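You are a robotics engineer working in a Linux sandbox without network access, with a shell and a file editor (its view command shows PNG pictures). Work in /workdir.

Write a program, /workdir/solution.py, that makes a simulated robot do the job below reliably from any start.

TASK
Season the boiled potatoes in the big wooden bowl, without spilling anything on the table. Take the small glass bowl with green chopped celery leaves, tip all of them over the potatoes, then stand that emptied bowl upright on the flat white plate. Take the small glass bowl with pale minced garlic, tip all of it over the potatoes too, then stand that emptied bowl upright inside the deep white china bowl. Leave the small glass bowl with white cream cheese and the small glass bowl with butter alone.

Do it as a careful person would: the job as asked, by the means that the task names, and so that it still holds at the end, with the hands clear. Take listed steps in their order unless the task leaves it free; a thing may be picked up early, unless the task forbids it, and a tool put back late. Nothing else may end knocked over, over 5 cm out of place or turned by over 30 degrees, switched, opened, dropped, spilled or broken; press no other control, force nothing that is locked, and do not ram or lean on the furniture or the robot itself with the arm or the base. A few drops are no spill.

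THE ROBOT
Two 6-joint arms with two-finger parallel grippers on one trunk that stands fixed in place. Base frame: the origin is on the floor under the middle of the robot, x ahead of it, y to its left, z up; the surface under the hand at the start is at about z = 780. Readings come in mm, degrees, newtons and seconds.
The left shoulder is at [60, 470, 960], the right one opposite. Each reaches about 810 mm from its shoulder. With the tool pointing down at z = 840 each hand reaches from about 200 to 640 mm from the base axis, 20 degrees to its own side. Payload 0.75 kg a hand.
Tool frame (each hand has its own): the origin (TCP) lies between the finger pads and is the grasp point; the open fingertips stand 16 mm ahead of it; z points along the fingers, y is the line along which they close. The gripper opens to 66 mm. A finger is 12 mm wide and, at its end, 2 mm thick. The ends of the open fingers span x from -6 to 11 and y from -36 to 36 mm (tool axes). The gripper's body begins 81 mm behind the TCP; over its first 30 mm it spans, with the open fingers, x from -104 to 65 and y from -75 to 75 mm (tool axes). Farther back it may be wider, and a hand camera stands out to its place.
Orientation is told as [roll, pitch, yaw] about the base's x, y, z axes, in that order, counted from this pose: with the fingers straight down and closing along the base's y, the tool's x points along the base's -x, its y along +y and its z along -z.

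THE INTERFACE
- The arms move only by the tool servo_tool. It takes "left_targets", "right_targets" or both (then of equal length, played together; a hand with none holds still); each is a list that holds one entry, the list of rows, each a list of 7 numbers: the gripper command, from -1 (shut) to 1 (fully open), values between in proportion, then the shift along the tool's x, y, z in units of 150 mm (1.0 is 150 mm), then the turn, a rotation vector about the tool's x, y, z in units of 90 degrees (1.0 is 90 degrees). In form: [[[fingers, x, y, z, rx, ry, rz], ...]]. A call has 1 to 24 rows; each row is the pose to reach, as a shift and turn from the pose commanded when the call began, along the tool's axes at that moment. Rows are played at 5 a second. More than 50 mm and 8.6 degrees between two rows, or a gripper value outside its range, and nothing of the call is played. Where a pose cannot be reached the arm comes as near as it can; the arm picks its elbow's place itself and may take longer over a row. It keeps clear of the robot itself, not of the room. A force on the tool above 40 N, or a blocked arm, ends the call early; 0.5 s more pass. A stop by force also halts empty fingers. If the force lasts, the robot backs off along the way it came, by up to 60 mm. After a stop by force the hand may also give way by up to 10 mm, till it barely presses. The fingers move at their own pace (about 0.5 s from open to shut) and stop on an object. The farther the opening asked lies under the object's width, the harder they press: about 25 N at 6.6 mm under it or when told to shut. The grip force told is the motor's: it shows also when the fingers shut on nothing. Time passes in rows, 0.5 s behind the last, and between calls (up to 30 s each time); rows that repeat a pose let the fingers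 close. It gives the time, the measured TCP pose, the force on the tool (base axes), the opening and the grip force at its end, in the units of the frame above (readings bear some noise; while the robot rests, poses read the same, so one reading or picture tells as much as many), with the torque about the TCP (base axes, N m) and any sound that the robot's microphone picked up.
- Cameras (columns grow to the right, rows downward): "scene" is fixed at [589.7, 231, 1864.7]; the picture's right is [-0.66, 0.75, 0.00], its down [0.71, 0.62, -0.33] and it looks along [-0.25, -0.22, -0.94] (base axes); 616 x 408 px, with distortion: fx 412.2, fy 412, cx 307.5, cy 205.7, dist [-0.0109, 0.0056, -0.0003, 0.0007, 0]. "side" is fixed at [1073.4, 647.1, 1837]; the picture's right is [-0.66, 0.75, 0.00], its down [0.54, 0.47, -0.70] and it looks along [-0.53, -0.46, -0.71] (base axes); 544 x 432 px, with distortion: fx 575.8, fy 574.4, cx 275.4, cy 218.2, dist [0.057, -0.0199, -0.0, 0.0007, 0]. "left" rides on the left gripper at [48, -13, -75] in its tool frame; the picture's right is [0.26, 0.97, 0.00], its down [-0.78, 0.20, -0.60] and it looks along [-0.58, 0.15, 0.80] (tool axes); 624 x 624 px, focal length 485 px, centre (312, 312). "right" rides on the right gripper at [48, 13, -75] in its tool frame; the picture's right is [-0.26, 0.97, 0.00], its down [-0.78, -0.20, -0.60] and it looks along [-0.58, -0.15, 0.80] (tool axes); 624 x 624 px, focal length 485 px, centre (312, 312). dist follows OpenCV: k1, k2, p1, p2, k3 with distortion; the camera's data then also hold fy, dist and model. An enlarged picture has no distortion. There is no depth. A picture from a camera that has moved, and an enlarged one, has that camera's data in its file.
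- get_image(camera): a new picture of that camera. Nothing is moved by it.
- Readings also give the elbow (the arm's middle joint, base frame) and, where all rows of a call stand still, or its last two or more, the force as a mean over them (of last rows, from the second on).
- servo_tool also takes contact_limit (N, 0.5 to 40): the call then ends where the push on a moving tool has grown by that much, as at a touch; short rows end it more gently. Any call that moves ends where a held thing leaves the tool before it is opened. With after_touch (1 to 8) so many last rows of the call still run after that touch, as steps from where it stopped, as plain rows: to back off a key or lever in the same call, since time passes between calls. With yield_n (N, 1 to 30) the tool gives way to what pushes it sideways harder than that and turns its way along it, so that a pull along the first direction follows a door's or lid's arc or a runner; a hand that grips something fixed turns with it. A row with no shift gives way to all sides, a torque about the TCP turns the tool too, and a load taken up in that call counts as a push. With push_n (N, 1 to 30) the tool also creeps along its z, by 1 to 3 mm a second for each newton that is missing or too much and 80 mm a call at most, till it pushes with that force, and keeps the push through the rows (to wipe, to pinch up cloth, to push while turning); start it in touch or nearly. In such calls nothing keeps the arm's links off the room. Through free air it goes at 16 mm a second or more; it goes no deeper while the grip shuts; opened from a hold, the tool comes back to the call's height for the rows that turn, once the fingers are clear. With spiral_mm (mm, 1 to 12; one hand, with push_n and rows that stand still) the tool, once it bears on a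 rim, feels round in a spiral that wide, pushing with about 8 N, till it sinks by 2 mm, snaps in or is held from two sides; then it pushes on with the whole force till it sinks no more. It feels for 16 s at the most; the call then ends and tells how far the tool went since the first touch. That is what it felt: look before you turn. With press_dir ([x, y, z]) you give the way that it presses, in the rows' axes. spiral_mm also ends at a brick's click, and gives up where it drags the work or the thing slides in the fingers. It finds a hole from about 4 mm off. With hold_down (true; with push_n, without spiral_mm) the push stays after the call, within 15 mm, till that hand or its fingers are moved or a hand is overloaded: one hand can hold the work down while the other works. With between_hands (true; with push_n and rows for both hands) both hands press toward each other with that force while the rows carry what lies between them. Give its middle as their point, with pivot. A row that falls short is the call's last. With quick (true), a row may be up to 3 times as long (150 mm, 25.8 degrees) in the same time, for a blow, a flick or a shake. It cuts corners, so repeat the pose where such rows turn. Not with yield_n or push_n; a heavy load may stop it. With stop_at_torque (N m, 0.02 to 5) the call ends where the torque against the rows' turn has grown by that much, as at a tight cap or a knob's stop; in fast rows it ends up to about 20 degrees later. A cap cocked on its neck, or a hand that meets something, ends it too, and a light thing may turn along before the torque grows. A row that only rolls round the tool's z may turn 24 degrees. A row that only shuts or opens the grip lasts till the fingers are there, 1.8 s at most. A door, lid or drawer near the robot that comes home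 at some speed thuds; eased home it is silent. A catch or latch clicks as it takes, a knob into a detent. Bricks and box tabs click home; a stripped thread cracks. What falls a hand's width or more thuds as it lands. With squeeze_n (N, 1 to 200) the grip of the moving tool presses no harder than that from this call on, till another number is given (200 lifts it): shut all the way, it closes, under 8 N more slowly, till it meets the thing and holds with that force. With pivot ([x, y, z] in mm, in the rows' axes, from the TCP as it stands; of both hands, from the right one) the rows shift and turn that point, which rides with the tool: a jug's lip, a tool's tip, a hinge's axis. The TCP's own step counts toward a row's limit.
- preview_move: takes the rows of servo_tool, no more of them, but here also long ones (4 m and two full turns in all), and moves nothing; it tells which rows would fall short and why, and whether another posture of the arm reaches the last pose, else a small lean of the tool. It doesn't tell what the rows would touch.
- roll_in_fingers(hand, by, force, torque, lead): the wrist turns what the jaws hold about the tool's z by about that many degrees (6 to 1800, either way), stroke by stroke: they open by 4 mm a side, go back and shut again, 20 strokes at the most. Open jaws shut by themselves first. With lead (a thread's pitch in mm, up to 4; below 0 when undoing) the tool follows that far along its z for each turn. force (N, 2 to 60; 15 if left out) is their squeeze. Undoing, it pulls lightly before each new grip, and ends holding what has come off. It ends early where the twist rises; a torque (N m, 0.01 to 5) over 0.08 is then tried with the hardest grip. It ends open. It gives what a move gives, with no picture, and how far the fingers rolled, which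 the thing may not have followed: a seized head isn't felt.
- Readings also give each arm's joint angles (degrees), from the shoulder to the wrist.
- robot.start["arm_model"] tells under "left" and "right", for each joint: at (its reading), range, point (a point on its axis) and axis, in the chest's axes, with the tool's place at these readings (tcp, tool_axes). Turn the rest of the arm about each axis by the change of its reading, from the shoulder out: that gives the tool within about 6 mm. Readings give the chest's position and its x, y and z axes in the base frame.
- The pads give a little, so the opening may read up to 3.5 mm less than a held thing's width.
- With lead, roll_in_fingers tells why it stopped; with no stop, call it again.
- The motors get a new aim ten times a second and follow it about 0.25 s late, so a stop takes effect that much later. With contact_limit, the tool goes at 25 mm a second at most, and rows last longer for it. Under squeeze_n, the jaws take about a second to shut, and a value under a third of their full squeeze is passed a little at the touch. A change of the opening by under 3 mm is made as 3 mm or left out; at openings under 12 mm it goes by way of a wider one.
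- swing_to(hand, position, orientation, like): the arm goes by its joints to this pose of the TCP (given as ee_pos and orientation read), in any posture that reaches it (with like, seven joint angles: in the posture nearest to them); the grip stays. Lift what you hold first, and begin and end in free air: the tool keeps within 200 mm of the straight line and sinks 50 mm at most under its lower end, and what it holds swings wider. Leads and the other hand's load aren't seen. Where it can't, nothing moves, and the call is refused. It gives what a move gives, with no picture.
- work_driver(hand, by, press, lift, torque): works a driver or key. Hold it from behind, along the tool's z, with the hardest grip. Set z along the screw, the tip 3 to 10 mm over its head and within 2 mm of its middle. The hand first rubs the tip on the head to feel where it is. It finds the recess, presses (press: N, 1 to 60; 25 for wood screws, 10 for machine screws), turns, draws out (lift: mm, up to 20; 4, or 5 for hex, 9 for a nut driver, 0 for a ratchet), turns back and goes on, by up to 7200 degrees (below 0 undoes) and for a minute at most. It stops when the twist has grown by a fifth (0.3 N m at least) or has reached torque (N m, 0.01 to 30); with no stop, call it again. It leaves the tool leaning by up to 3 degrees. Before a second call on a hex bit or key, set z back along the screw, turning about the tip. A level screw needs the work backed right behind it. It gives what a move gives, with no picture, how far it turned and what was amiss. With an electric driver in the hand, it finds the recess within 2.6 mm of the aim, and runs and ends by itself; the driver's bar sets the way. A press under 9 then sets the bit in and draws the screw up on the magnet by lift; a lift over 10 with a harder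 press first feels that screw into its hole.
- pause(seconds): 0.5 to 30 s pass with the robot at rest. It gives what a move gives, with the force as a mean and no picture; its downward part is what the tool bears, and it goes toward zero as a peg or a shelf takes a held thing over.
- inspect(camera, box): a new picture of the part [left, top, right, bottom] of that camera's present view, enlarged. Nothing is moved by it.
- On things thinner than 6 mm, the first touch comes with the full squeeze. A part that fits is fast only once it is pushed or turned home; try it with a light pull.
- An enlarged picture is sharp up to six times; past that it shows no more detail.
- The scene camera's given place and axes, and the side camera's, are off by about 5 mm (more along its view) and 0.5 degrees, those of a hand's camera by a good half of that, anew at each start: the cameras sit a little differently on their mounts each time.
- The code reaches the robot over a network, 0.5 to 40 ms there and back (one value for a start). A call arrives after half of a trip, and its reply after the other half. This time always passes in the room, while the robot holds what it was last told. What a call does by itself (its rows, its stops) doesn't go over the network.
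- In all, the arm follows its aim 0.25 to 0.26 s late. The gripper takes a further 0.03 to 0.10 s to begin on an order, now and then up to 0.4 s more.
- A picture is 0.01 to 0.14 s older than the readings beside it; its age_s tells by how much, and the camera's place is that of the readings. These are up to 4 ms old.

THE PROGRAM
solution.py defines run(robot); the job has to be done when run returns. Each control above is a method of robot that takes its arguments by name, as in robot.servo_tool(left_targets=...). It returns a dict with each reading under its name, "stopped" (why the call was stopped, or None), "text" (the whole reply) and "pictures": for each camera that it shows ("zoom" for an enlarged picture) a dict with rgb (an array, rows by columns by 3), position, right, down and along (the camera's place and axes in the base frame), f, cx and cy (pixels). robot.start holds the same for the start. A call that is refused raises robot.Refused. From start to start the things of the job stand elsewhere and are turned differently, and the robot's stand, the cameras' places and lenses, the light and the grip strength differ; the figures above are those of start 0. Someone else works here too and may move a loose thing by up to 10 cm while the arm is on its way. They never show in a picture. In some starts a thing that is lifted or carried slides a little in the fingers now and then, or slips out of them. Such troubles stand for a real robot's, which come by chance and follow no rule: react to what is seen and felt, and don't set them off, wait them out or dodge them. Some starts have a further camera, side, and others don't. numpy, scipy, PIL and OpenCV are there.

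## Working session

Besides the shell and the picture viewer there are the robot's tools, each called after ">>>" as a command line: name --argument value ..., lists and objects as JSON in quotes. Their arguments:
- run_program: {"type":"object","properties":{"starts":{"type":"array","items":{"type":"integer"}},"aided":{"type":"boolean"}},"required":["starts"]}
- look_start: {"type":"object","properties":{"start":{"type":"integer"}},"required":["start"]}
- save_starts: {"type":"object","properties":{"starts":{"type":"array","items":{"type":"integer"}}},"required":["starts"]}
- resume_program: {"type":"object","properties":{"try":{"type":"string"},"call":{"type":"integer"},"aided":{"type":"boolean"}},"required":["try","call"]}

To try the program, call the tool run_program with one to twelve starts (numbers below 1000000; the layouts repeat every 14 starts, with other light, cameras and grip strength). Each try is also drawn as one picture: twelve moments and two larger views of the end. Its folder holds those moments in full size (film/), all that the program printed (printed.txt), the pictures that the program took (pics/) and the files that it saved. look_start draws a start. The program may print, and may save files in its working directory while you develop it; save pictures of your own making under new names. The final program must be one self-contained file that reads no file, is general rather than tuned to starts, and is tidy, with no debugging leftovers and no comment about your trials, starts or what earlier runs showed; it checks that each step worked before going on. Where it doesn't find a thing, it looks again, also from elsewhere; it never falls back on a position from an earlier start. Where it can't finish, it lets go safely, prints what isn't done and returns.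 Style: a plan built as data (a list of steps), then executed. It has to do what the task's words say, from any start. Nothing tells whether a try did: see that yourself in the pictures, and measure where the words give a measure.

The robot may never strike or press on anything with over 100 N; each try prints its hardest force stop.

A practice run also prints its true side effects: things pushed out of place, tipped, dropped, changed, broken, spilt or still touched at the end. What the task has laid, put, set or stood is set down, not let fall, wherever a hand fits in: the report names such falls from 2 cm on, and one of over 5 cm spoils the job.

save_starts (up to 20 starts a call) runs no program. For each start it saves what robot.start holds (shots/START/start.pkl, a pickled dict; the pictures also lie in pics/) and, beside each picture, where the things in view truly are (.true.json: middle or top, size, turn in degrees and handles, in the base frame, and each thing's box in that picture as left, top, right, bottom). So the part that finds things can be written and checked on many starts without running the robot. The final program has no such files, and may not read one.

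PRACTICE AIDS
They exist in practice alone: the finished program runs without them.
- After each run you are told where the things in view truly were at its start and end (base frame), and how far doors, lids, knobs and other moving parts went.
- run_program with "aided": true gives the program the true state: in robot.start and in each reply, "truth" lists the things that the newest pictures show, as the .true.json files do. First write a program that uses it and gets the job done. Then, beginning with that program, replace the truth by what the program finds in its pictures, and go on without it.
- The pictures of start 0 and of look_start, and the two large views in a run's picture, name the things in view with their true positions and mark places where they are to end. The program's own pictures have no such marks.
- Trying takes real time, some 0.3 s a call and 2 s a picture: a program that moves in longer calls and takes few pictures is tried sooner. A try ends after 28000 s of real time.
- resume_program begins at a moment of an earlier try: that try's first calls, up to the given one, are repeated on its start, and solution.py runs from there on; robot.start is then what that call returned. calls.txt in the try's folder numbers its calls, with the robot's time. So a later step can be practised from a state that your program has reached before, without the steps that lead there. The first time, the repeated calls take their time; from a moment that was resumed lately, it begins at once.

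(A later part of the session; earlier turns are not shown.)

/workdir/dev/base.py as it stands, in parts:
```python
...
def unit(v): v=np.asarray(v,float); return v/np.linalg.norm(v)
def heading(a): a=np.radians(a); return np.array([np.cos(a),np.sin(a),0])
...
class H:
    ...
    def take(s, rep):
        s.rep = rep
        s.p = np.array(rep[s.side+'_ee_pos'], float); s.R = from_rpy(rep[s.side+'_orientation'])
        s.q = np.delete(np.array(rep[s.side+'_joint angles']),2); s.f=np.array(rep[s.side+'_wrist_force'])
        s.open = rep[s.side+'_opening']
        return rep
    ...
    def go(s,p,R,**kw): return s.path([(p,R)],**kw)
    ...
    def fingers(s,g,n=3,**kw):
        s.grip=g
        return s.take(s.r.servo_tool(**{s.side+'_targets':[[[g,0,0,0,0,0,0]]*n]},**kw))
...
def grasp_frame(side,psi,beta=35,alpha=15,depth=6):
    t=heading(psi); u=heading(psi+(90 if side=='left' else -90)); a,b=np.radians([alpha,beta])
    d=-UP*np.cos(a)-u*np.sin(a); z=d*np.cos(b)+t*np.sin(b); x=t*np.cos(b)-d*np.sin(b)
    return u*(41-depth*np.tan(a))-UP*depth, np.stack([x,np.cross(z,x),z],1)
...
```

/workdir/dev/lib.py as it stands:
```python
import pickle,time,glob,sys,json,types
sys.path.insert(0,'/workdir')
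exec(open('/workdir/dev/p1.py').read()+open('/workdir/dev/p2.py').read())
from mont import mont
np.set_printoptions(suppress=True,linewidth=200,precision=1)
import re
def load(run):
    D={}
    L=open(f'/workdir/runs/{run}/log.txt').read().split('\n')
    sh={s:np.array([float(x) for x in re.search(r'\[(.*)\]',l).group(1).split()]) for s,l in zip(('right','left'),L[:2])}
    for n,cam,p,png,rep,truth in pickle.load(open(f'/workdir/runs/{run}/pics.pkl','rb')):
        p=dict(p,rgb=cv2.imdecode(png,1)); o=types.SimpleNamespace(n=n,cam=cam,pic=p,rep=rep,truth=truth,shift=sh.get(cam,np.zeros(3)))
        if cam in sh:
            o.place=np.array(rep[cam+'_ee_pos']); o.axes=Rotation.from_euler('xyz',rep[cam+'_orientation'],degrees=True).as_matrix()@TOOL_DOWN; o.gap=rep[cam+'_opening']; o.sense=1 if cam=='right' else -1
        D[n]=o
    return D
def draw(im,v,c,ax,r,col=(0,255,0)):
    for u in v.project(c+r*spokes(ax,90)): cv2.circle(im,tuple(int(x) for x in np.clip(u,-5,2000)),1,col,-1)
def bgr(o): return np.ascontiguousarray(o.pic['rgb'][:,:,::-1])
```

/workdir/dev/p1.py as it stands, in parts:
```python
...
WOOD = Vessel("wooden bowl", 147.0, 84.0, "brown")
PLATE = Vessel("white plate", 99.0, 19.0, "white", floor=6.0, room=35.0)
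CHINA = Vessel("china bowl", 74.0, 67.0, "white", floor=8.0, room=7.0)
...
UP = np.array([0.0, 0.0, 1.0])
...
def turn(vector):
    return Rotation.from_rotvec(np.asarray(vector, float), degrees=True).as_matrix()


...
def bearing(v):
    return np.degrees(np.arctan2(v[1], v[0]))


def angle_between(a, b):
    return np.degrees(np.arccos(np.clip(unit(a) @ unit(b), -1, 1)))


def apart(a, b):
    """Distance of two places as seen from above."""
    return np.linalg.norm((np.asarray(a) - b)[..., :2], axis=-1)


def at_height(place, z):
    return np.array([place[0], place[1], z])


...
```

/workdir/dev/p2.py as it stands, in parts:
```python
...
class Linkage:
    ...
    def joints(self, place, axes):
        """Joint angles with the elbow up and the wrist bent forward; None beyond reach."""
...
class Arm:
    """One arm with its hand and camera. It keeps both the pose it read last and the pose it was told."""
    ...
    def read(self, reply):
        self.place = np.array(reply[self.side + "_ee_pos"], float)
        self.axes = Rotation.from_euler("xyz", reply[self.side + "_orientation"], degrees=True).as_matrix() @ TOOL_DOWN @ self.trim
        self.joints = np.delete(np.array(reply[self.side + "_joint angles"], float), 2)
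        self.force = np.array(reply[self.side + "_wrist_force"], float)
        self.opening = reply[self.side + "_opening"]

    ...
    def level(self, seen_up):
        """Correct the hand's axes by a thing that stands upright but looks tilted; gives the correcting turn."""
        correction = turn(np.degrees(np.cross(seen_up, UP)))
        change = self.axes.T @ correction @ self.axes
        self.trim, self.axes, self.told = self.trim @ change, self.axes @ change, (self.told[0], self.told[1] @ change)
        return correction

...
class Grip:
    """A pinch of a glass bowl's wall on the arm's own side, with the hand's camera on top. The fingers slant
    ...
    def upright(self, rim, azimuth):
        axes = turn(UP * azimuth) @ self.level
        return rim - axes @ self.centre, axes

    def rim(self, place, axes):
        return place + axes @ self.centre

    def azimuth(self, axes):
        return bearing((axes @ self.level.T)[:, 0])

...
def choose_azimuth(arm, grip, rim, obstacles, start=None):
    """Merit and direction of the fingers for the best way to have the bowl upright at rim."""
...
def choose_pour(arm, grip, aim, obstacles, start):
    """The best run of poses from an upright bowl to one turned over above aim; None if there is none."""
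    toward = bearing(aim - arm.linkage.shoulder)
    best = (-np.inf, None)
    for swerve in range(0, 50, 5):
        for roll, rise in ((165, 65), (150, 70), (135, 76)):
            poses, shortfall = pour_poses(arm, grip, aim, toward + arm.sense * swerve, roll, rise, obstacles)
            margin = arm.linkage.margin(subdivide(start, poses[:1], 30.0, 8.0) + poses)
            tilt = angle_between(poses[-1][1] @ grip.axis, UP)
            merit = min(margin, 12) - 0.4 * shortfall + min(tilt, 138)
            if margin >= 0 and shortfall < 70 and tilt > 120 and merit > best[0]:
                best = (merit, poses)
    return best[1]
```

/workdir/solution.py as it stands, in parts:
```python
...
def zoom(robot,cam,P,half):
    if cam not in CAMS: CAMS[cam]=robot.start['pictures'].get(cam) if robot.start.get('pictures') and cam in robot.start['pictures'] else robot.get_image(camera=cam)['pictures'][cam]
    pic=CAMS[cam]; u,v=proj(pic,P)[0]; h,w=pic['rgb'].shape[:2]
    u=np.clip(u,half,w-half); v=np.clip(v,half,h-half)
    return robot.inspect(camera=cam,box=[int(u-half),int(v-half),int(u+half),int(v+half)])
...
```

View /workdir/tmp/a.png

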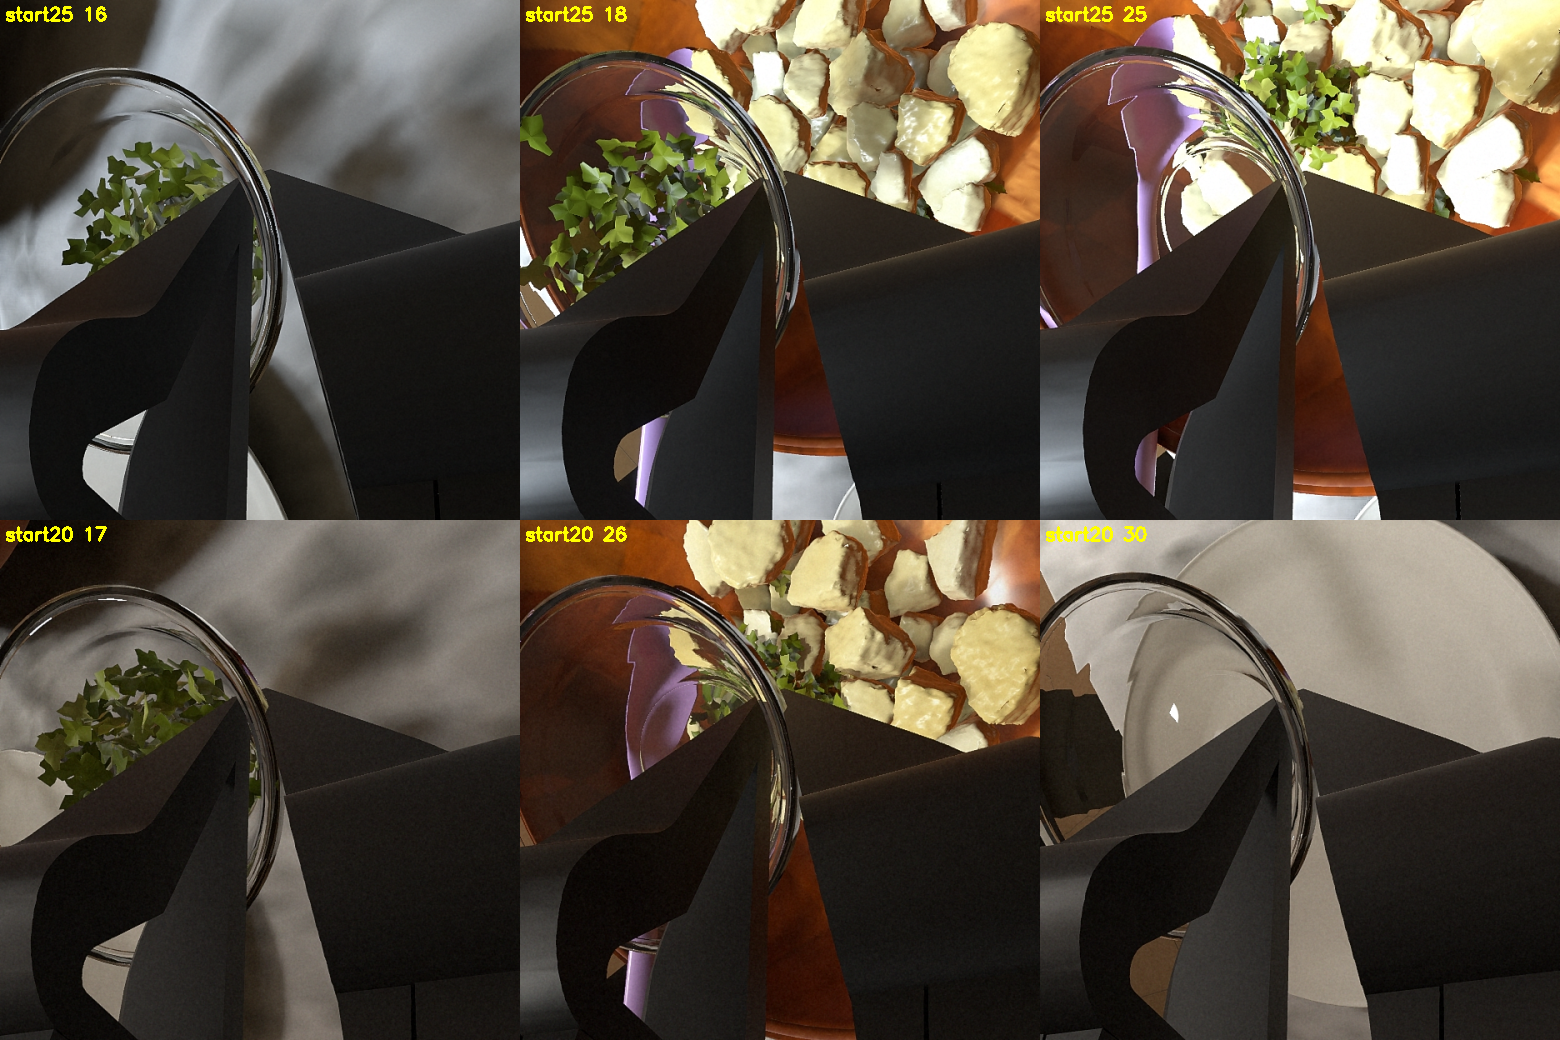

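```bash
cd /workdir; tail -32 solution.py; cat runs/008_start25/printed.txt | head -50; sed -E 's/woode\[[^ ]* //; s/get_image //; s/ servi.*//; s/ plate\[.*//; s/ q \[[^]]*\]//' runs/007_start25/log.txt | cut -c1-135 | sed -n 1,45p
```

```text
def tool(az,tilt,roll=0):
    return rot([0,0,az])@rot([0,-tilt,0])@R0@rot([0,0,roll])
def grasp_frame(side,psi,beta=35,alpha=15,depth=6):
    t=heading(psi); u=heading(psi+(90 if side=='left' else -90)); a,b=np.radians([alpha,beta])
    d=-UP*np.cos(a)-u*np.sin(a); z=d*np.cos(b)+t*np.sin(b); x=t*np.cos(b)-d*np.sin(b)
    return u*(41-depth*np.tan(a))-UP*depth, np.stack([x,np.cross(z,x),z],1)
def truth(rep,name):
    return [t for t in rep['truth'] if t['name']==name]
def proj(pic,P):
    d=np.atleast_2d(P)-pic['position']
    x,y,z=d@pic['right'],d@pic['down'],d@pic['along']
    return np.stack([pic['cx']+pic['f']*x/z,pic['cy']+pic.get('fy',pic['f'])*y/z],-1)
CAMS={}
def zoom(robot,cam,P,half):
    if cam not in CAMS: CAMS[cam]=robot.start['pictures'].get(cam) if robot.start.get('pictures') and cam in robot.start['pictures'] else robot.get_image(camera=cam)['pictures'][cam]
    pic=CAMS[cam]; u,v=proj(pic,P)[0]; h,w=pic['rgb'].shape[:2]
    u=np.clip(u,half,w-half); v=np.clip(v,half,h-half)
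    return robot.inspect(camera=cam,box=[int(u-half),int(v-half),int(u+half),int(v+half)])
def glass(rep):
    for t in rep['truth']:
        if t['name']=='small glass bowl': print('    glass',t['centre'],t['tilt'],t['foot_top_z'])
def run(robot):
    np.set_printoptions(suppress=True,linewidth=200,precision=1)
    h=H(robot,'right'); h.grip=-1; h.cp=h.p+[4.9,4.3,32.9]
    def lg(t):
        r=robot.get_image(camera='right'); g=[t for t in r['truth'] if t['name']=='small glass bowl'][0]
        print(t,'t%.1f'%h.rep['clock'],h.p,h.open,h.rep['right_grasp_force'],h.f,np.array(g['centre'])-h.p,g['tilt'],g['yaw'],h.rep['stopped'])
    lg('0')
    for k in range(2): h.go(h.cp+[0,0,35],h.cR,step=20); lg('up')
    for k in range(5): h.go(h.cp+[-13,38,0],h.cR,step=20); lg('side')
    for k in range(4): h.take(robot.pause(seconds=3)); lg('wait')
    for k in range(4): h.go(h.cp+[0,-40*(-1)**k,0],h.cR,step=20); lg('side')
0 t21.5 [ 618.  -210.9  841.5] 5.3 33.1 [-2.3 -1.9 -9.6] [-23.   27.9  -8.5] 4 -90.0 None
up t22.5 [ 617.8 -211.1  877.1] 5.3 33.4 [-2.3 -0.9 -9.6] [-23.8  28.1  -8.1] 4 -90.0 None
up t23.5 [ 616.4 -211.1  911.3] 3.8 33.2 [-2.3  0.7 -7.7] [-20.4  35.1 -11.3] 5 -102.0 None
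side t24.7 [ 602.6 -173.9  913.7] 3.4 33.1 [ 3.1  0.5 -6.5] [-20.6  34.9 -12.7] 4 -101.0 None
side t25.9 [ 589.9 -135.8  922.1] 3.4 33.0 [-8.8 -5.  -5.9] [-19.9  35.8 -13.1] 4 -101.0 None
side t27.1 [580.3 -98.5 939.2] 3.4 33.2 [-20.3 -13.4  -3.4] [-20.3  35.5 -14.2] 5 -101.0 None
side t28.3 [568.1 -59.1 937. ] 3.4 32.7 [-22.1 -15.9  -4.4] [-20.1  36.1 -14. ] 5 -101.0 None
side t29.4 [554.3 -22.6 938.6] 3.4 33.1 [-24.1 -18.5  -4.7] [-20.3  36.6 -13.6] 6 -101.0 None
wait t33.0 [554.8 -22.  939.1] 3.4 33.3 [-18.4 -14.6  -3.5] [-20.8  36.  -14.1] 6 -101.0 None
wait t36.6 [554.9 -21.6 939.1] 3.4 33.6 [-14.7 -11.9  -2.4] [-20.9  36.6 -14.1] 6 -101.0 None
wait t40.2 [554.7 -21.5 938.8] 3.4 32.8 [-11.1  -9.9  -1.9] [-20.7  36.5 -13.8] 6 -101.0 None
wait t43.8 [554.7 -21.3 938.5] 3.4 32.9 [-8.7 -7.9 -1.9] [-20.7  36.3 -13.5] 6 -101.0 None
side t44.7 [552.3 -60.5 916.8] 3.4 32.7 [23.2 15.4 -1.2] [-20.3  35.5 -13.8] 4 -101.0 None
side t45.7 [553.3 -22.2 939. ] 3.4 33.5 [-22.7 -17.8  -4.6] [-20.3  36.2 -14. ] 5 -101.0 None
side t46.7 [552.5 -59.7 915.6] 3.4 33.2 [23.8 16.6 -2.1] [-20.5  35.7 -14.6] 4 -101.0 None
side t47.7 [552.5 -22.8 938.3] 3.4 33.0 [-22.6 -17.4  -4.7] [-20.5  36.8 -14.3] 5 -101.0 None
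    match_fingers  0.70 [ 0.5 -0.3  4.7]
    match_fingers  0.65 [-4.6  0.2 -0.6]
== take take the celery bowl
  #1 r n12 [ 385.5 -659.2 1106.5] lag [-4.4  1.2  0.6] [-0.   0.1  0.5] F [-12.1   7.3  -8.7] gap 66.0 res -3.3 t 4
  #2 l n15 [ 390.   657.9 1104.6] lag [ 0.2 -2.6 -1.3] [-0.9 -0.4 -0.3] F [-3.  -2.7  1.1] gap 66.0 res -0.2 t 8
  #3 PIC scene glass[600,-180,801]/0
    match_vessel wooden bowl guess [480.  20. 864.] 0.93 [581.  49. 864.]
    match_vessel milk jug guess [581.  49. 821.] 0.51 [763. 205. 821.]
    match_vessel white plate guess [480.  20. 799.] 0.72 [ 447. -189.  799.]
    match_vessel china bowl guess [480.  20. 847.] 0.92 [430. 316. 847.]
  #4 PIC scene glass[600,-180,801]/0
  #5 PIC inspect scene glass[600,-180,801]/0
    match_filling celery bowl 0.00 [ 290. -185.  800.]
  #6 PIC inspect scene glass[600,-180,801]/0
    match_filling celery bowl 1.00 [ 606. -183.  800.]
    match_ring  0.78 [ 600.5 -180.5  821. ]
    choose_azimuth  41.63 43.17
  #7 r n18 [ 624.6 -209.   917.2] lag [-0.8 -1.9 -3. ] [-1.5  0.5  0.4] F [-21.7  -8.1   0.4] gap 66.0 res -1.3 t 13
  #8 PIC right glass[600,-180,801]/0
    match_glass guess [ 600.5 -180.5  821. ] 0.65 [ 598.8 -182.2  818.9]
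    fit_glass  0.83 [ 598.3 -182.1  817.6] ax[0.4 0.3]
  #9 r n6 [ 632.6 -214.8  858.7] lag [-0.2 -0.1  0.4] [-1.3 -0.4  0.4] F [4.3 1.5 4.5] gap 34.1 res 2.1 t 16
  #10 PIC right glass[600,-180,801]/0
    match_glass guess [ 599.  -181.6  817.6] 0.43 [ 599.5 -182.3  817.6]
    fit_glass  0.43 [ 598.7 -181.7  817.1] ax[0.5 0.4]
  #11 r n2 [ 629.  -214.4  837. ] lag [ 0.8 -1.5  1.9] [-0.6 -0.3  0.5] F [4.7 1.5 4.2] gap 34.1 res 2.7 t 17
  #12 r n3 [ 624.9 -210.3  811.2] lag [ 2.1 -3.6  1.8] [-0.7 -0.1  0.2] F [5.2 0.5 4.3] gap 34.1 res 2.7 t 18
  #13 PIC right glass[600,-180,801]/0
    match_glass guess [ 598.7 -181.7  817.1] 0.38 [ 599.6 -181.4  817.1]
    fit_glass  0.41 [ 599.2 -181.1  817.6] ax[ 0.2 -1. ]
  #14 r n4 [ 624.4 -209.6  810.4] lag [ 1.6 -2.9  1. ] [-0.8 -0.   0.1] F [ 4.9 -0.1  5.7] gap 5.5 res 2.9 t 20
  #15 r n7 [ 617.9 -211.   841.5] lag [ -4.9  -4.3 -32.9] [-2.   2.7  0.3] F [-2.8 -0.9 -9.4] gap 5.3 res -20.4 t 22
  #16 PIC right glass[595,-183,833]/4
    grip [35.  15.   7.2  0. ] seen [32.9 14.3  8.9 -1.7] share 0.40 middle [ 592.6 -184.9  829.1]
== tip tip the celery over the potatoes
  #17 r n17 [558.6 -16.6 925.7] lag [ 2.1 -3.5 -5.9] [-1.5 -0.1  0.1] F [6.7 4.2 4.8] gap 3.4 res -1.0 t 27
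  #18 PIC right glass[534,16,912]/5
    grip [35.  15.   7.2  0. ] seen [31.  17.  12.3 -2. ] share 0.19 middle [530.9   6.3 912. ]
  #19 PIC scene glass[534,16,911]/5
    match_vessel wooden bowl guess [581.  49. 864.] 0.79 [580.  48. 864.]
  #21 r n45 [544.   41.5 979.6] lag [  1.5  -0.6 -14.4] [-2.   0.9  0.1] F [-14.3 -14.1   6. ] gap 3.1 res -4.7 t 38
  #22 r n10 [543.4  41.8 979.5] lag [  0.9  -0.3 -14.5] [-1.8  0.7  0.1] F [-6.5 -6.3  3.2] gap 3.1 res -5.9 t 41
  #24 r n30 [557.2 -16.1 897.8] lag [  0.7  -3.  -33.8] [-2.5  1.1  0.3] F [27.8 19.8 -2.2] gap 3.1 res -17.8 t 48
== stand stand the celery bowl on the plate
  #25 PIC right glass[534,18,884]/6
```

```bash
cd /workdir; cp dev/base.py solution.py; cat >> solution.py <<'E'
def run(robot):
    np.set_printoptions(suppress=True,linewidth=200,precision=1)
    h=H(robot,'right'); h.grip=34/33-1; h.cp=h.p-[2.1,-3.6,1.8]
    def lg(t):
        r=robot.get_image(camera='right'); g=[t for t in r['truth'] if t['name']=='small glass bowl'][0]
        print(t,'t%.1f'%h.rep['clock'],h.p,h.open,h.rep['right_grasp_force'],np.array(g['centre'])-h.p,g['tilt'],g['yaw'],h.rep['stopped'])
    h.fingers(-1,4,squeeze_n=11); lg('0')
    h.go(h.cp+[0,0,65],h.cR,step=10); lg('lift')
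    for k in range(2): h.go(h.cp+[0,0,35],h.cR,step=20); lg('up')
    for k in range(5): h.go(h.cp+[-13,38,0],h.cR,step=20); lg('side')
    for k in range(2): h.take(robot.pause(seconds=5)); lg('wait')
    for k in range(4): h.go(h.cp+[0,-40*(-1)**k,0],h.cR,step=20); lg('side')
E
```

```text
(no output)
```

>>> resume_program --try "007_start25" --call 12 --aided true

```text
start 25: the program ran to its end; ended at 47 s after 30 calls; force stops 0; side effects: herb bowl was dropped, not set down; picture: runs/009_start25/film.png
truly, at the start (base frame, mm): small glass bowl middle [600.0, -180.0, 801.0], turned -90.0 degrees; wooden bowl middle [580.0, 50.0, 822.0], turned -90.0 degrees; side plate middle [445.0, -190.0, 790.0], turned -90.0 degrees; small glass bowl middle [590.0, 359.0, 801.0], turned -176.0 degrees; serving dish middle [428.0, 317.0, 814.0], turned -56.0 degrees; serving spoon middle [484.0, 46.0, 845.0], turned -134.0 degrees; potato piece middle [507.0, 61.0, 798.0], turned -89.0 degrees; potato piece middle [531.0, 47.0, 815.0], turned -97.0 degrees; potato piece middle [570.0, 95.0, 814.0], turned -86.0 degrees; potato piece middle [523.0, 30.0, 798.0], turned -93.0 degrees; potato piece middle [552.0, 74.0, 797.0], turned -91.0 degrees; potato piece middle [563.0, 50.0, 811.0], turned -85.0 degrees; dish cloth middle [651.0, -651.0, 769.0], its own corners [[484.0, -523.0, 769.0], [521.0, -808.0, 769.0], [809.0, -775.0, 769.0], [771.0, -490.0, 770.0]], 100% lying open; potato piece middle [584.0, 72.0, 809.0], turned -97.0 degrees; potato piece middle [548.0, 28.0, 794.0], turned -89.0 degrees; potato piece middle [559.0, 10.0, 814.0], turned -89.0 degrees
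truly, at the end (base frame, mm): small glass bowl middle [585.0, -164.0, 801.0], turned -95.0 degrees; wooden bowl middle [580.0, 50.0, 822.0], turned -90.0 degrees; side plate middle [445.0, -190.0, 790.0], turned -90.0 degrees; small glass bowl middle [590.0, 359.0, 801.0], turned -176.0 degrees; serving dish middle [428.0, 317.0, 814.0], turned -56.0 degrees; potato piece middle [559.0, 10.0, 814.0], turned -89.0 degrees; potato piece middle [581.0, -11.0, 814.0], turned -84.0 degrees; potato piece middle [590.0, 12.0, 814.0], turned -91.0 degrees; potato piece middle [606.0, -9.0, 816.0], turned -80.0 degrees; potato piece middle [589.0, -43.0, 807.0], turned -90.0 degrees; potato piece middle [554.0, -25.0, 801.0], turned -92.0 degrees; serving spoon middle [484.0, 46.0, 845.0], turned -134.0 degrees; potato piece middle [537.0, -10.0, 800.0], turned -90.0 degrees; potato piece middle [598.0, -31.0, 802.0], turned -95.0 degrees; potato piece middle [570.0, -16.0, 793.0], turned -90.0 degrees; potato piece middle [531.0, 47.0, 815.0], turned -97.0 degrees
0 t21.0 [ 623.7 -209.2  808.5] 6.0 10.8 [-21.7  27.2  -6.5] 4 -90.0 None
lift t23.0 [ 617.8 -211.2  841.8] 6.0 10.2 [-21.8  27.2  -9.8] 2 -89.0 None
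up t24.0 [ 619.1 -210.7  876.7] 6.0 10.0 [-23.1  26.7  -9.7] 2 -89.0 None
STOP stopped in row 2 (right hand): the held thing left the tool; the commanded pose is now the measured one
up t26.1 [ 621.  -209.9  915.2] 0.0 0.1 [ -36.    45.9 -114.2] 0 -95.0 stopped in row 2 (right hand): the held thing left the tool; the commanded pose is now the measured one
side t27.3 [ 607.6 -173.3  913.6] 0.0 0.1 [ -22.6    9.3 -112.6] 0 -95.0 None
side t28.4 [ 593.  -135.7  918.4] 0.0 0.1 [  -8.   -28.3 -117.4] 0 -95.0 None
side t29.8 [582.7 -97.3 921.3] 0.0 0.1 [   2.3  -66.7 -120.3] 0 -95.0 None
side t31.0 [570.8 -59.  919.4] 0.0 0.0 [  14.2 -105.  -118.4] 0 -95.0 None
side t32.2 [556.8 -22.2 921.6] 0.0 0.1 [  28.2 -141.8 -120.6] 0 -95.0 None
wait t37.8 [556.7 -21.4 921.6] 0.0 0.1 [  28.3 -142.6 -120.6] 0 -95.0 None
wait t43.4 [556.7 -21.  921.2] 0.0 0.1 [  28.3 -143.  -120.2] 0 -95.0 None
side t44.4 [554.1 -59.5 900.1] 0.0 0.2 [  30.9 -104.5  -99.1] 0 -95.0 None
side t45.4 [555.8 -21.4 922. ] 0.0 0.0 [  29.2 -142.6 -121. ] 0 -95.0 None
side t46.3 [554.1 -58.7 899.2] 0.0 0.0 [  30.9 -105.3  -98.2] 0 -95.0 None
side t47.3 [554.8 -22.4 921. ] 0.0 0.0 [  30.2 -141.6 -120. ] 0 -95.0 None
```

```bash
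cd /workdir; cat > dev/e3.py <<'E'
VARIANTS=[(35,15,13,200),(20,15,12,200),(5,15,12,200)]
def run(robot):
    np.set_printoptions(suppress=True,linewidth=200,precision=1)
    try:
        k=int(open('/workdir/tmp/variant').read()); open('/workdir/tmp/variant','w').write(str(k+1))
    except Exception as e: print(e); k=0
    slant,flare,depth,sq=VARIANTS[k]; print(VARIANTS[k])
    h=H(robot,'right'); h.grip=34/33-1; h.cp=h.p-[-0.2,-0.1,0.4]
    def lg(t):
        r=robot.get_image(camera='right'); g=[t for t in r['truth'] if t['name']=='small glass bowl'][0]
        print(t,'t%.1f'%h.rep['clock'],h.p[2],h.open,h.rep['right_grasp_force'],np.array(g['centre'])-h.p,g['tilt'],g['yaw'],h.rep['stopped'] or '')
    o,R=grasp_frame('right',43.2,slant,flare,depth); o=o-3*heading(43.2-90)
    p=np.array([599,-181.5,817.3])+o; w=unit(UP-(UP@R[:,1])*R[:,1])
    h.go(p+45*w,R,step=10); h.go(h.cp+p+25*w-h.p,R@h.R.T@h.cR,step=10); h.go(h.cp+p-h.p,R@h.R.T@h.cR,step=10)
    h.fingers(-1,4,squeeze_n=sq); lg('0')
    h.go(h.cp+[0,0,65],h.cR,step=10); lg('lift')
    for k in range(2): h.go(h.cp+[0,0,35],h.cR,step=20); lg('up')
    for k in range(3): h.go(h.cp+[-13,38,0],h.cR,step=20); lg('side')
E
cat dev/base.py dev/e3.py > solution.py; echo 0 > tmp/variant
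```

```text
(no output)
```

>>> resume_program --try "007_start25" --call 9 --aided true

```text
start 25: the program ran to its end; ended at 28 s after 17 calls; force stops 0; side effects: herb bowl is still touched; picture: runs/010_start25/film.png
truly, at the start (base frame, mm): small glass bowl middle [600.0, -180.0, 801.0], turned -90.0 degrees; wooden bowl middle [580.0, 50.0, 822.0], turned -90.0 degrees; side plate middle [445.0, -190.0, 790.0], turned -90.0 degrees; small glass bowl middle [590.0, 359.0, 801.0], turned -176.0 degrees; serving dish middle [428.0, 317.0, 814.0], turned -56.0 degrees; serving spoon middle [484.0, 46.0, 845.0], turned -134.0 degrees; potato piece middle [507.0, 61.0, 798.0], turned -89.0 degrees; potato piece middle [531.0, 47.0, 815.0], turned -97.0 degrees; potato piece middle [570.0, 95.0, 814.0], turned -86.0 degrees; potato piece middle [523.0, 30.0, 798.0], turned -93.0 degrees; potato piece middle [552.0, 74.0, 797.0], turned -91.0 degrees; potato piece middle [563.0, 50.0, 811.0], turned -85.0 degrees; dish cloth middle [651.0, -651.0, 769.0], its own corners [[484.0, -523.0, 769.0], [521.0, -808.0, 769.0], [809.0, -775.0, 769.0], [771.0, -490.0, 770.0]], 100% lying open; potato piece middle [584.0, 72.0, 809.0], turned -97.0 degrees; potato piece middle [548.0, 28.0, 794.0], turned -89.0 degrees; potato piece middle [559.0, 10.0, 814.0], turned -89.0 degrees
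truly, at the end (base frame, mm): small glass bowl middle [564.0, -61.0, 927.0], turned -101.0 degrees; wooden bowl middle [580.0, 50.0, 822.0], turned -90.0 degrees; side plate middle [445.0, -190.0, 790.0], turned -90.0 degrees; small glass bowl middle [590.0, 359.0, 801.0], turned -176.0 degrees; serving dish middle [428.0, 317.0, 814.0], turned -56.0 degrees; potato piece middle [589.0, -43.0, 807.0], turned -90.0 degrees; potato piece middle [606.0, -9.0, 816.0], turned -80.0 degrees; potato piece middle [598.0, -31.0, 802.0], turned -95.0 degrees; potato piece middle [581.0, -11.0, 814.0], turned -83.0 degrees; potato piece middle [637.0, -18.0, 812.0], turned -89.0 degrees; potato piece middle [554.0, -25.0, 801.0], turned -92.0 degrees; potato piece middle [590.0, 12.0, 814.0], turned -91.0 degrees; potato piece middle [619.0, -18.0, 796.0], turned -100.0 degrees; potato piece middle [559.0, 10.0, 814.0], turned -89.0 degrees; potato piece middle [570.0, -16.0, 793.0], turned -90.0 degrees; potato piece middle [537.0, -10.0, 800.0], turned -90.0 degrees
(35, 15, 13, 200)
0 t20.3 804.2 7.2 32.7 [-22.7  22.6  -2.2] 4 -85.0 
lift t22.3 836.0 6.2 32.5 [-21.8  24.6  -3. ] 3 -87.0 
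up t23.3 870.5 6.2 32.7 [-22.4  24.3  -3.5] 3 -88.0 
up t24.3 904.5 4.8 32.1 [-18.1  31.3  -2.5] 11 -101.0 
side t25.5 907.5 4.3 32.9 [-19.   31.7  -3.5] 11 -101.0 
side t26.6 922.2 4.3 33.5 [-18.7  32.5  -4.2] 12 -101.0 
side t27.8 931.1 4.3 33.1 [-18.5  32.4  -4.1] 12 -100.0
```

>>> resume_program --try "007_start25" --call 9 --aided true

```text
start 25: the program ran to its end; ended at 28 s after 17 calls; force stops 0; side effects: herb bowl is still touched; picture: runs/011_start25/film.png
truly, at the start (base frame, mm): small glass bowl middle [600.0, -180.0, 801.0], turned -90.0 degrees; wooden bowl middle [580.0, 50.0, 822.0], turned -90.0 degrees; side plate middle [445.0, -190.0, 790.0], turned -90.0 degrees; small glass bowl middle [590.0, 359.0, 801.0], turned -176.0 degrees; serving dish middle [428.0, 317.0, 814.0], turned -56.0 degrees; serving spoon middle [484.0, 46.0, 845.0], turned -134.0 degrees; potato piece middle [507.0, 61.0, 798.0], turned -89.0 degrees; potato piece middle [531.0, 47.0, 815.0], turned -97.0 degrees; potato piece middle [570.0, 95.0, 814.0], turned -86.0 degrees; potato piece middle [523.0, 30.0, 798.0], turned -93.0 degrees; potato piece middle [552.0, 74.0, 797.0], turned -91.0 degrees; potato piece middle [563.0, 50.0, 811.0], turned -85.0 degrees; dish cloth middle [651.0, -651.0, 769.0], its own corners [[484.0, -523.0, 769.0], [521.0, -808.0, 769.0], [809.0, -775.0, 769.0], [771.0, -490.0, 770.0]], 100% lying open; potato piece middle [584.0, 72.0, 809.0], turned -97.0 degrees; potato piece middle [548.0, 28.0, 794.0], turned -89.0 degrees; potato piece middle [559.0, 10.0, 814.0], turned -89.0 degrees
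truly, at the end (base frame, mm): small glass bowl middle [564.0, -72.0, 930.0], turned -94.0 degrees; wooden bowl middle [580.0, 50.0, 822.0], turned -90.0 degrees; side plate middle [445.0, -190.0, 790.0], turned -90.0 degrees; small glass bowl middle [590.0, 359.0, 801.0], turned -176.0 degrees; serving dish middle [428.0, 317.0, 814.0], turned -56.0 degrees; potato piece middle [589.0, -43.0, 807.0], turned -90.0 degrees; potato piece middle [598.0, -31.0, 802.0], turned -95.0 degrees; potato piece middle [606.0, -9.0, 816.0], turned -80.0 degrees; potato piece middle [581.0, -11.0, 814.0], turned -83.0 degrees; potato piece middle [637.0, -18.0, 812.0], turned -89.0 degrees; potato piece middle [554.0, -25.0, 801.0], turned -92.0 degrees; potato piece middle [619.0, -18.0, 796.0], turned -100.0 degrees; potato piece middle [590.0, 12.0, 814.0], turned -91.0 degrees; potato piece middle [570.0, -16.0, 793.0], turned -90.0 degrees; potato piece middle [559.0, 10.0, 814.0], turned -89.0 degrees; potato piece middle [598.0, -6.0, 794.0], turned -104.0 degrees
(20, 15, 12, 200)
0 t20.5 803.5 4.8 32.7 [-20.9  27.2  -1.5] 3 -95.0 
lift t22.5 835.4 4.8 33.4 [-22.2  26.7  -1.4] 4 -94.0 
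up t23.5 869.5 4.8 32.8 [-22.   27.1  -1.5] 4 -94.0 
up t24.5 905.4 4.8 33.1 [-21.5  27.7  -1.4] 4 -94.0 
side t25.9 918.6 4.8 33.2 [-21.5  27.9  -1.6] 3 -94.0 
side t27.1 935.1 4.8 32.8 [-22.8  27.8  -2.1] 2 -94.0 
side t28.2 929.6 4.8 32.9 [-20.3  28.9  -0.6] 2 -94.0
```

>>> resume_program --try "007_start25" --call 9 --aided true

```text
start 25: the program ran to its end; ended at 28 s after 17 calls; force stops 0; side effects: none; picture: runs/012_start25/film.png
truly, at the start (base frame, mm): small glass bowl middle [600.0, -180.0, 801.0], turned -90.0 degrees; wooden bowl middle [580.0, 50.0, 822.0], turned -90.0 degrees; side plate middle [445.0, -190.0, 790.0], turned -90.0 degrees; small glass bowl middle [590.0, 359.0, 801.0], turned -176.0 degrees; serving dish middle [428.0, 317.0, 814.0], turned -56.0 degrees; serving spoon middle [484.0, 46.0, 845.0], turned -134.0 degrees; potato piece middle [507.0, 61.0, 798.0], turned -89.0 degrees; potato piece middle [531.0, 47.0, 815.0], turned -97.0 degrees; potato piece middle [570.0, 95.0, 814.0], turned -86.0 degrees; potato piece middle [523.0, 30.0, 798.0], turned -93.0 degrees; potato piece middle [552.0, 74.0, 797.0], turned -91.0 degrees; potato piece middle [563.0, 50.0, 811.0], turned -85.0 degrees; dish cloth middle [651.0, -651.0, 769.0], its own corners [[484.0, -523.0, 769.0], [521.0, -808.0, 769.0], [809.0, -775.0, 769.0], [771.0, -490.0, 770.0]], 100% lying open; potato piece middle [584.0, 72.0, 809.0], turned -97.0 degrees; potato piece middle [548.0, 28.0, 794.0], turned -89.0 degrees; potato piece middle [559.0, 10.0, 814.0], turned -89.0 degrees
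truly, at the end (base frame, mm): small glass bowl middle [599.0, -180.0, 801.0], turned -96.0 degrees; wooden bowl middle [580.0, 50.0, 822.0], turned -90.0 degrees; side plate middle [445.0, -190.0, 790.0], turned -90.0 degrees; small glass bowl middle [590.0, 359.0, 801.0], turned -176.0 degrees; serving dish middle [428.0, 317.0, 814.0], turned -56.0 degrees; potato piece middle [589.0, -43.0, 807.0], turned -90.0 degrees; potato piece middle [598.0, -31.0, 802.0], turned -95.0 degrees; potato piece middle [554.0, -25.0, 801.0], turned -92.0 degrees; potato piece middle [581.0, -11.0, 814.0], turned -83.0 degrees; potato piece middle [606.0, -9.0, 816.0], turned -80.0 degrees; potato piece middle [637.0, -18.0, 812.0], turned -89.0 degrees; potato piece middle [537.0, -10.0, 800.0], turned -90.0 degrees; potato piece middle [570.0, -16.0, 793.0], turned -90.0 degrees; potato piece middle [559.0, 10.0, 814.0], turned -89.0 degrees; potato piece middle [590.0, 12.0, 814.0], turned -91.0 degrees; potato piece middle [569.0, 4.0, 793.0], turned -90.0 degrees
(5, 15, 12, 200)
0 t20.1 844.4 0.0 25.5 [-28.2  37.1 -43.4] 0 -90.0 
lift t22.1 882.3 0.0 25.3 [-10.   53.6 -81.3] 0 -96.0 
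up t23.1 914.6 0.0 25.5 [  -0.6   60.3 -113.6] 0 -96.0 
up t24.1 948.4 0.0 25.6 [   8.8   70.8 -147.4] 0 -96.0 
side t25.2 967.6 0.0 26.0 [  19.9   34.7 -166.6] 0 -96.0 
side t26.5 984.6 0.0 26.3 [  27.4   -4.  -183.6] 0 -96.0 
side t27.7 987.7 0.0 25.7 [  35.7  -28.3 -186.7] 0 -96.0
```

```bash
cd /workdir
cat dev/t1.py; cat dev/t4.py; python3 - <<'E'
import pickle
s=pickle.load(open('/workdir/shots/0/start.pkl','rb'))
print(s['arm_model']['right']['range'], s['arm_model']['left']['range'])
E
```

```text
import pickle,time,types,json,glob
exec(open('dev/p1.py').read()+open('dev/p2.py').read())
np.set_printoptions(suppress=True,linewidth=200)
for i in range(14):
    s=pickle.load(open(f'shots/{i}/start.pkl','rb')); rb=types.SimpleNamespace(start=s)
    T={}
    for f in glob.glob(f'shots/{i}/pics/*.true.json'):
        for t in json.load(open(f))['things']: T[(t['name'],tuple(t['centre']))]=t
    get=lambda n:sorted([np.array(c) for (m,c) in T if m==n],key=lambda c:c[1])
    w=get('wooden bowl')[0]; G=get('small glass bowl'); pl=get('side plate')[0]; ch=get('serving dish')[0]
    ob={WOOD:(*w[:2],148,865),PLATE:(*pl[:2],100,800),CHINA:(*ch[:2],75,848),'jug':(w[0]+170,w[1]+150,100,900)}
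    for k in np.linspace(0,1,6): ob[k]=(*(w[:2]+(1-k)*np.array([-50,45])+k*np.array([-181,-92])),14,835+k*80)
    o=[]
    for side,g,goal in(('right',G[0],pl),('left',G[-1],ch)):
        a=Arm(rb,side); gr=Grip(a.sense,35); rim=at_height(g,821); t=time.time()
        m,az=choose_azimuth(a,gr,rim,list(ob.values()))
        st=gr.upright(at_height(rim,CARRY_Z),az)
        P=choose_pour(a,gr,w,list(ob.values()),st)
        m2,az2=choose_azimuth(a,gr,at_height(goal,829),list(ob.values()),P[0])
        q=np.array([a.linkage.joints(*p) for p in P]); r=np.array([gr.rim(*p) for p in P])
        o.append('%s take %.0f m%.0f pour az%.0f tilt%.0f q5min %.0f qend %s z %.0f..%.0f off %.0f,%.0f put %.0f m%.0f %.1fs'%(side[0],az,m,gr.azimuth(P[0][1]),angle_between(P[-1][1]@gr.axis,UP),q[:,4].min(),q[-1,3:].round(),r[:,2].min(),r[:,2].max(),apart(r[0],w),apart(r[11],w),az2,m2,time.time()-t))
    print(i,'\n  '.join(o))
print(a.linkage.crank)
exec(open('/workdir/dev/lib.py').read())
D=load(sys.argv[1]); ims=[]
for n,o in D.items():
    if o.cam in('left','right') and o.gap<15:
        v=View(o.pic,o.shift); t=time.time()
        s,g=Grip(o.sense,35,15,float(sys.argv[2])).as_seen(v,o.place,o.axes)
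        tr=min([t for t in o.truth if t['name']=='small glass bowl'],key=lambda t:np.linalg.norm(t['centre']-o.place))
        print(n,'%.2f'%s,g.numbers,g.rim(o.place,o.axes)-20*o.axes@g.axis-tr['centre'],'tilt %.1f'%angle_between(o.axes@g.axis,UP),tr['tilt'],'%.2fs'%(time.time()-t))
        im=bgr(o); draw(im,v,g.rim(o.place,o.axes),o.axes@g.axis,43.5); ims.append(im)
cv2.imwrite('/workdir/tmp/a.png',mont(ims[:6],3))
[[-175.0, 175.0], [-104.0, 70.0], [0.0, 0.0], [2.0, 178.0], [-175.0, 175.0], [-105.0, 126.0], [-175.0, 175.0]] [[-175.0, 175.0], [-104.0, 70.0], [0.0, 0.0], [2.0, 178.0], [-175.0, 175.0], [-105.0, 126.0], [-175.0, 175.0]]
```

```bash
cd /workdir; cat > dev/t1.py <<'E'
import pickle,time,types,json,glob,sys
exec(open('dev/p1.py').read()+open('dev/p2.py').read())
np.set_printoptions(suppress=True,linewidth=200)
SL=float(sys.argv[1])
def layout(i):
    s=pickle.load(open(f'shots/{i}/start.pkl','rb')); rb=types.SimpleNamespace(start=s)
    T={}
    for f in glob.glob(f'shots/{i}/pics/*.true.json'):
        for t in json.load(open(f))['things']: T[(t['name'],tuple(t['centre']))]=t
    get=lambda n:sorted([np.array(c) for (m,c) in T if m==n],key=lambda c:c[1])
    w=get('wooden bowl')[0]; G=get('small glass bowl'); pl=get('side plate')[0]; ch=get('serving dish')[0]
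    ob={WOOD:(*w[:2],149,865),PLATE:(*pl[:2],101,800),CHINA:(*ch[:2],76,848),'jug':(w[0]+170,w[1]+150,100,900)}
    for k in np.linspace(0,1,6): ob[k]=(*(w[:2]+(1-k)*np.array([-50,45])+k*np.array([-181,-92])),14,835+k*80)
    return rb,at_height(w,864),G,pl,ch,list(ob.values())
for i in range(14):
    rb,w,G,pl,ch,ob=layout(i); o=[]
    for side,g,goal in(('right',G[0],pl),('left',G[-1],ch)):
        a=Arm(rb,side); gr=Grip(a.sense,SL); rim=at_height(g,821); t=time.time()
        m,az=choose_azimuth(a,gr,rim,ob)
        if az is None: o.append('notake'); continue
        st=gr.upright(at_height(rim,870),az)
        P=choose_pour(a,gr,w,ob,st)
        if P is None: o.append('nopour'); continue
        m2,az2=choose_azimuth(a,gr,at_height(goal,829),ob,P[0])
        q=np.array([a.linkage.joints(*p) for p in P]); r=np.array([gr.rim(*p) for p in P]); tl=np.array([angle_between(p[1]@gr.axis,UP) for p in P])
        o.append('%s tk%.0f/%.0f az%.0f tilt%.0f q%s z%.0f,%.0f,%.0f off%.0f,%.0f put%.0f/%.0f'%(side[0],az,m,gr.azimuth(P[0][1]),tl[-1],q[-1,3:].round().astype(int),np.interp(70,tl,r[:,2]),np.interp(110,tl,r[:,2]),r[-1,2],apart(r[0],w),apart(r[11],w),az2 or 0,m2))
    print(i,' | '.join(o))
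E
sed -i 's/for roll, rise in ((165, 65), (150, 70), (135, 76)):/for roll, rise in ((165, 88), (150, 92), (135, 96), (120, 102), (100, 110), (150, 80)):/' dev/p2.py; python3 dev/t1.py 20
```

```text
0 r tk56/44 az60 tilt147 q[148  88 -74] z936,953,1009 off66,31 put63/45 | l tk-53/45 az-60 tilt147 q[148  88 -74] z952,960,1009 off66,31 put-68/43
1 r tk64/45 az63 tilt140 q[ 143   83 -111] z936,936,981 off33,30 put74/45 | l tk-49/43 az-63 tilt140 q[ 143   83 -111] z936,936,981 off33,30 put-65/43
2 r tk56/44 az60 tilt147 q[148  88 -74] z936,953,1009 off67,31 put69/45 | l tk-57/45 az-60 tilt147 q[148  88 -74] z952,960,1009 off66,31 put-71/43
3 r tk56/44 az60 tilt147 q[148  88 -74] z936,953,1009 off66,31 put69/45 | l tk-58/45 az-60 tilt147 q[148  88 -74] z952,960,1009 off67,31 put-65/43
4 r tk64/45 az63 tilt140 q[ 143   83 -111] z936,936,981 off32,30 put74/45 | l tk-53/45 az-63 tilt140 q[ 143   83 -111] z936,936,981 off33,30 put-69/43
5 r tk68/45 az66 tilt147 q[148  88 -74] z936,953,1009 off70,31 put79/45 | l tk-52/45 az-60 tilt140 q[ 143   88 -114] z936,936,981 off0,30 put-51/43
6 r tk51/42 az58 tilt147 q[152  81 -77] z936,953,1009 off93,16 put80/44 | l tk-47/45 az-57 tilt140 q[ 143   83 -111] z936,936,981 off33,30 put-61/43
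7 r tk39/39 az52 tilt147 q[152  81 -77] z936,953,1009 off93,15 put66/43 | l tk-46/45 az-52 tilt147 q[152  81 -77] z941,957,1009 off93,15 put-64/41
8 r tk38/35 az50 tilt147 q[156  73 -80] z936,953,1009 off119,9 put71/39 | l tk-38/43 az-54 tilt147 q[148  88 -74] z946,959,1009 off70,31 put-52/43
9 r tk56/44 az60 tilt147 q[148  88 -74] z936,953,1009 off67,31 put69/45 | l tk-59/45 az-60 tilt147 q[148  88 -74] z952,960,1009 off67,31 put-71/43
10 r tk39/39 az52 tilt147 q[152  81 -77] z936,953,1009 off93,15 put67/43 | l tk-47/44 az-52 tilt147 q[152  81 -77] z941,957,1009 off93,16 put-58/40
11 r tk38/35 az50 tilt147 q[156  73 -80] z936,953,1009 off119,9 put71/39 | l tk-47/44 az-54 tilt147 q[148  88 -74] z946,959,1009 off70,31 put-58/43
12 r tk56/44 az60 tilt147 q[148  88 -74] z936,953,1009 off66,31 put69/45 | l tk-47/42 az-60 tilt147 q[148  88 -74] z952,960,1009 off66,31 put-64/43
13 r tk38/35 az50 tilt147 q[156  73 -80] z936,953,1009 off119,9 put77/38 | l tk-41/40 az-54 tilt147 q[148  88 -74] z946,959,1009 off70,31 put-46/43
```

```bash
cd /workdir; cat > dev/t7.py <<'E'
import pickle,time,types,json,glob,sys
exec(open('dev/p1.py').read()+open('dev/p2.py').read())
np.set_printoptions(suppress=True,linewidth=200,precision=0)
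for SL,opts in ((35,((165,65),(150,70),(135,76))),(20,((165, 80), (165, 88), (150, 92), (135, 96), (120, 102), (100, 110)))):
  g=Grip(1,SL)
  for roll,rise in opts:
    o=[]
    for share in np.linspace(0,1,41):
        axes=(turn(heading(-90)*rise*share**1.3)@g.level@turn(-UP*roll*share))
        ax=axes@g.axis; down=-UP+ax*ax[2]; f=-axes@g.centre; f=f-ax*(f@ax)
        o.append((angle_between(ax,UP),angle_between(down,f) if share else 0,bearing(ax),np.degrees(np.arcsin(axes[2,2]))))
    o=np.array(o); print(SL,roll,rise,'end tilt %.0f tool up %.0f'%(o[-1,0],o[-1,3]),'finger-to-downhill',np.interp([30,50,70,90,110,125],o[:,0],o[:,1]),'mouth bearing',np.interp([70,100,125],o[:,0],o[:,2]))
E
python3 dev/t7.py; python3 dev/t1.py 12 | cut -c1-150 | head -14
```

```text
35 165 65 end tilt 138 tool up 11 finger-to-downhill [159. 168. 179. 169. 153. 135.] mouth bearing [153. 163. 177.]
35 150 70 end tilt 142 tool up 16 finger-to-downhill [156. 164. 173. 176. 164. 151.] mouth bearing [153. 160. 169.]
35 135 76 end tilt 144 tool up 21 finger-to-downhill [152. 159. 167. 176. 174. 166.] mouth bearing [153. 157. 162.]
20 165 80 end tilt 123 tool up 10 finger-to-downhill [148. 163. 179. 162. 134. 101.] mouth bearing [ 172. -176. -156.]
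20 165 88 end tilt 131 tool up 18 finger-to-downhill [146. 160. 175. 167. 143. 114.] mouth bearing [ 172. -178. -161.]
20 150 92 end tilt 136 tool up 22 finger-to-downhill [143. 156. 169. 175. 156. 137.] mouth bearing [ 170.  178. -170.]
20 135 96 end tilt 140 tool up 26 finger-to-downhill [140. 151. 163. 176. 169. 154.] mouth bearing [ 169.  175. -178.]
20 120 102 end tilt 145 tool up 32 finger-to-downhill [135. 146. 156. 167. 179. 171.] mouth bearing [169. 172. 176.]
20 100 110 end tilt 147 tool up 39 finger-to-downhill [129. 138. 146. 154. 162. 169.] mouth bearing [169. 170. 171.]
0 r tk46/43 az60 tilt139 q[144  83 -74] z936,945,987 off94,22 put63/45 | l tk-53/45 az-60 tilt139 q[144  83 -74] z939,945,987 off94,22 put-68/45
1 r tk64/45 az68 tilt139 q[138  89 -72] z936,945,987 off68,32 put74/45 | l tk-39/38 az-68 tilt139 q[138  89 -72] z940,945,987 off68,32 put-65/45
2 r tk46/43 az60 tilt139 q[144  82 -74] z936,945,987 off94,22 put69/45 | l tk-57/45 az-60 tilt139 q[144  82 -74] z939,945,987 off94,22 put-71/45
3 r tk46/43 az60 tilt139 q[144  82 -74] z936,945,987 off94,22 put69/45 | l tk-53/44 az-60 tilt139 q[144  82 -74] z939,945,987 off94,22 put-65/45
4 r tk64/45 az68 tilt139 q[138  89 -72] z936,945,987 off68,32 put74/45 | l tk-53/45 az-68 tilt139 q[138  89 -72] z940,945,987 off68,32 put-69/45
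5 r tk63/44 az61 tilt139 q[149  81 -79] z936,945,987 off89,27 put84/43 | l tk-52/45 az-60 tilt139 q[142  92 -80] z939,945,987 off24,32 put-51/45
6 r tk46/39 az58 tilt139 q[149  75 -76] z936,945,987 off121,10 put90/43 | l tk-47/45 az-62 tilt139 q[138  89 -72] z939,945,987 off68,32 put-61/45
7 r tk34/33 az52 tilt139 q[149  75 -76] z936,945,987 off122,10 put66/42 | l tk-36/43 az-52 tilt139 q[149  75 -76] z936,945,987 off121,10 put-74/41
8 notake | l tk-33/40 az-49 tilt139 q[149  81 -79] z936,945,987 off89,27 put-52/40
9 r tk46/43 az60 tilt139 q[144  82 -74] z936,945,987 off94,22 put69/45 | l tk-59/45 az-60 tilt139 q[144  83 -74] z939,945,987 off94,22 put-71/45
10 r tk34/33 az52 tilt139 q[149  75 -76] z936,945,987 off121,10 put82/41 | l tk-37/43 az-52 tilt139 q[149  75 -76] z936,945,987 off121,10 put-58/40
11 notake | l tk-32/43 az-49 tilt139 q[149  81 -79] z936,945,987 off89,27 put-58/41
12 r tk46/43 az60 tilt139 q[144  83 -74] z936,945,987 off94,22 put69/45 | l tk-42/38 az-60 tilt139 q[144  83 -74] z939,945,987 off94,22 put-64/45
13 notake | l tk-31/29 az-49 tilt139 q[149  81 -79] z936,945,987 off89,27 put-46/40
```

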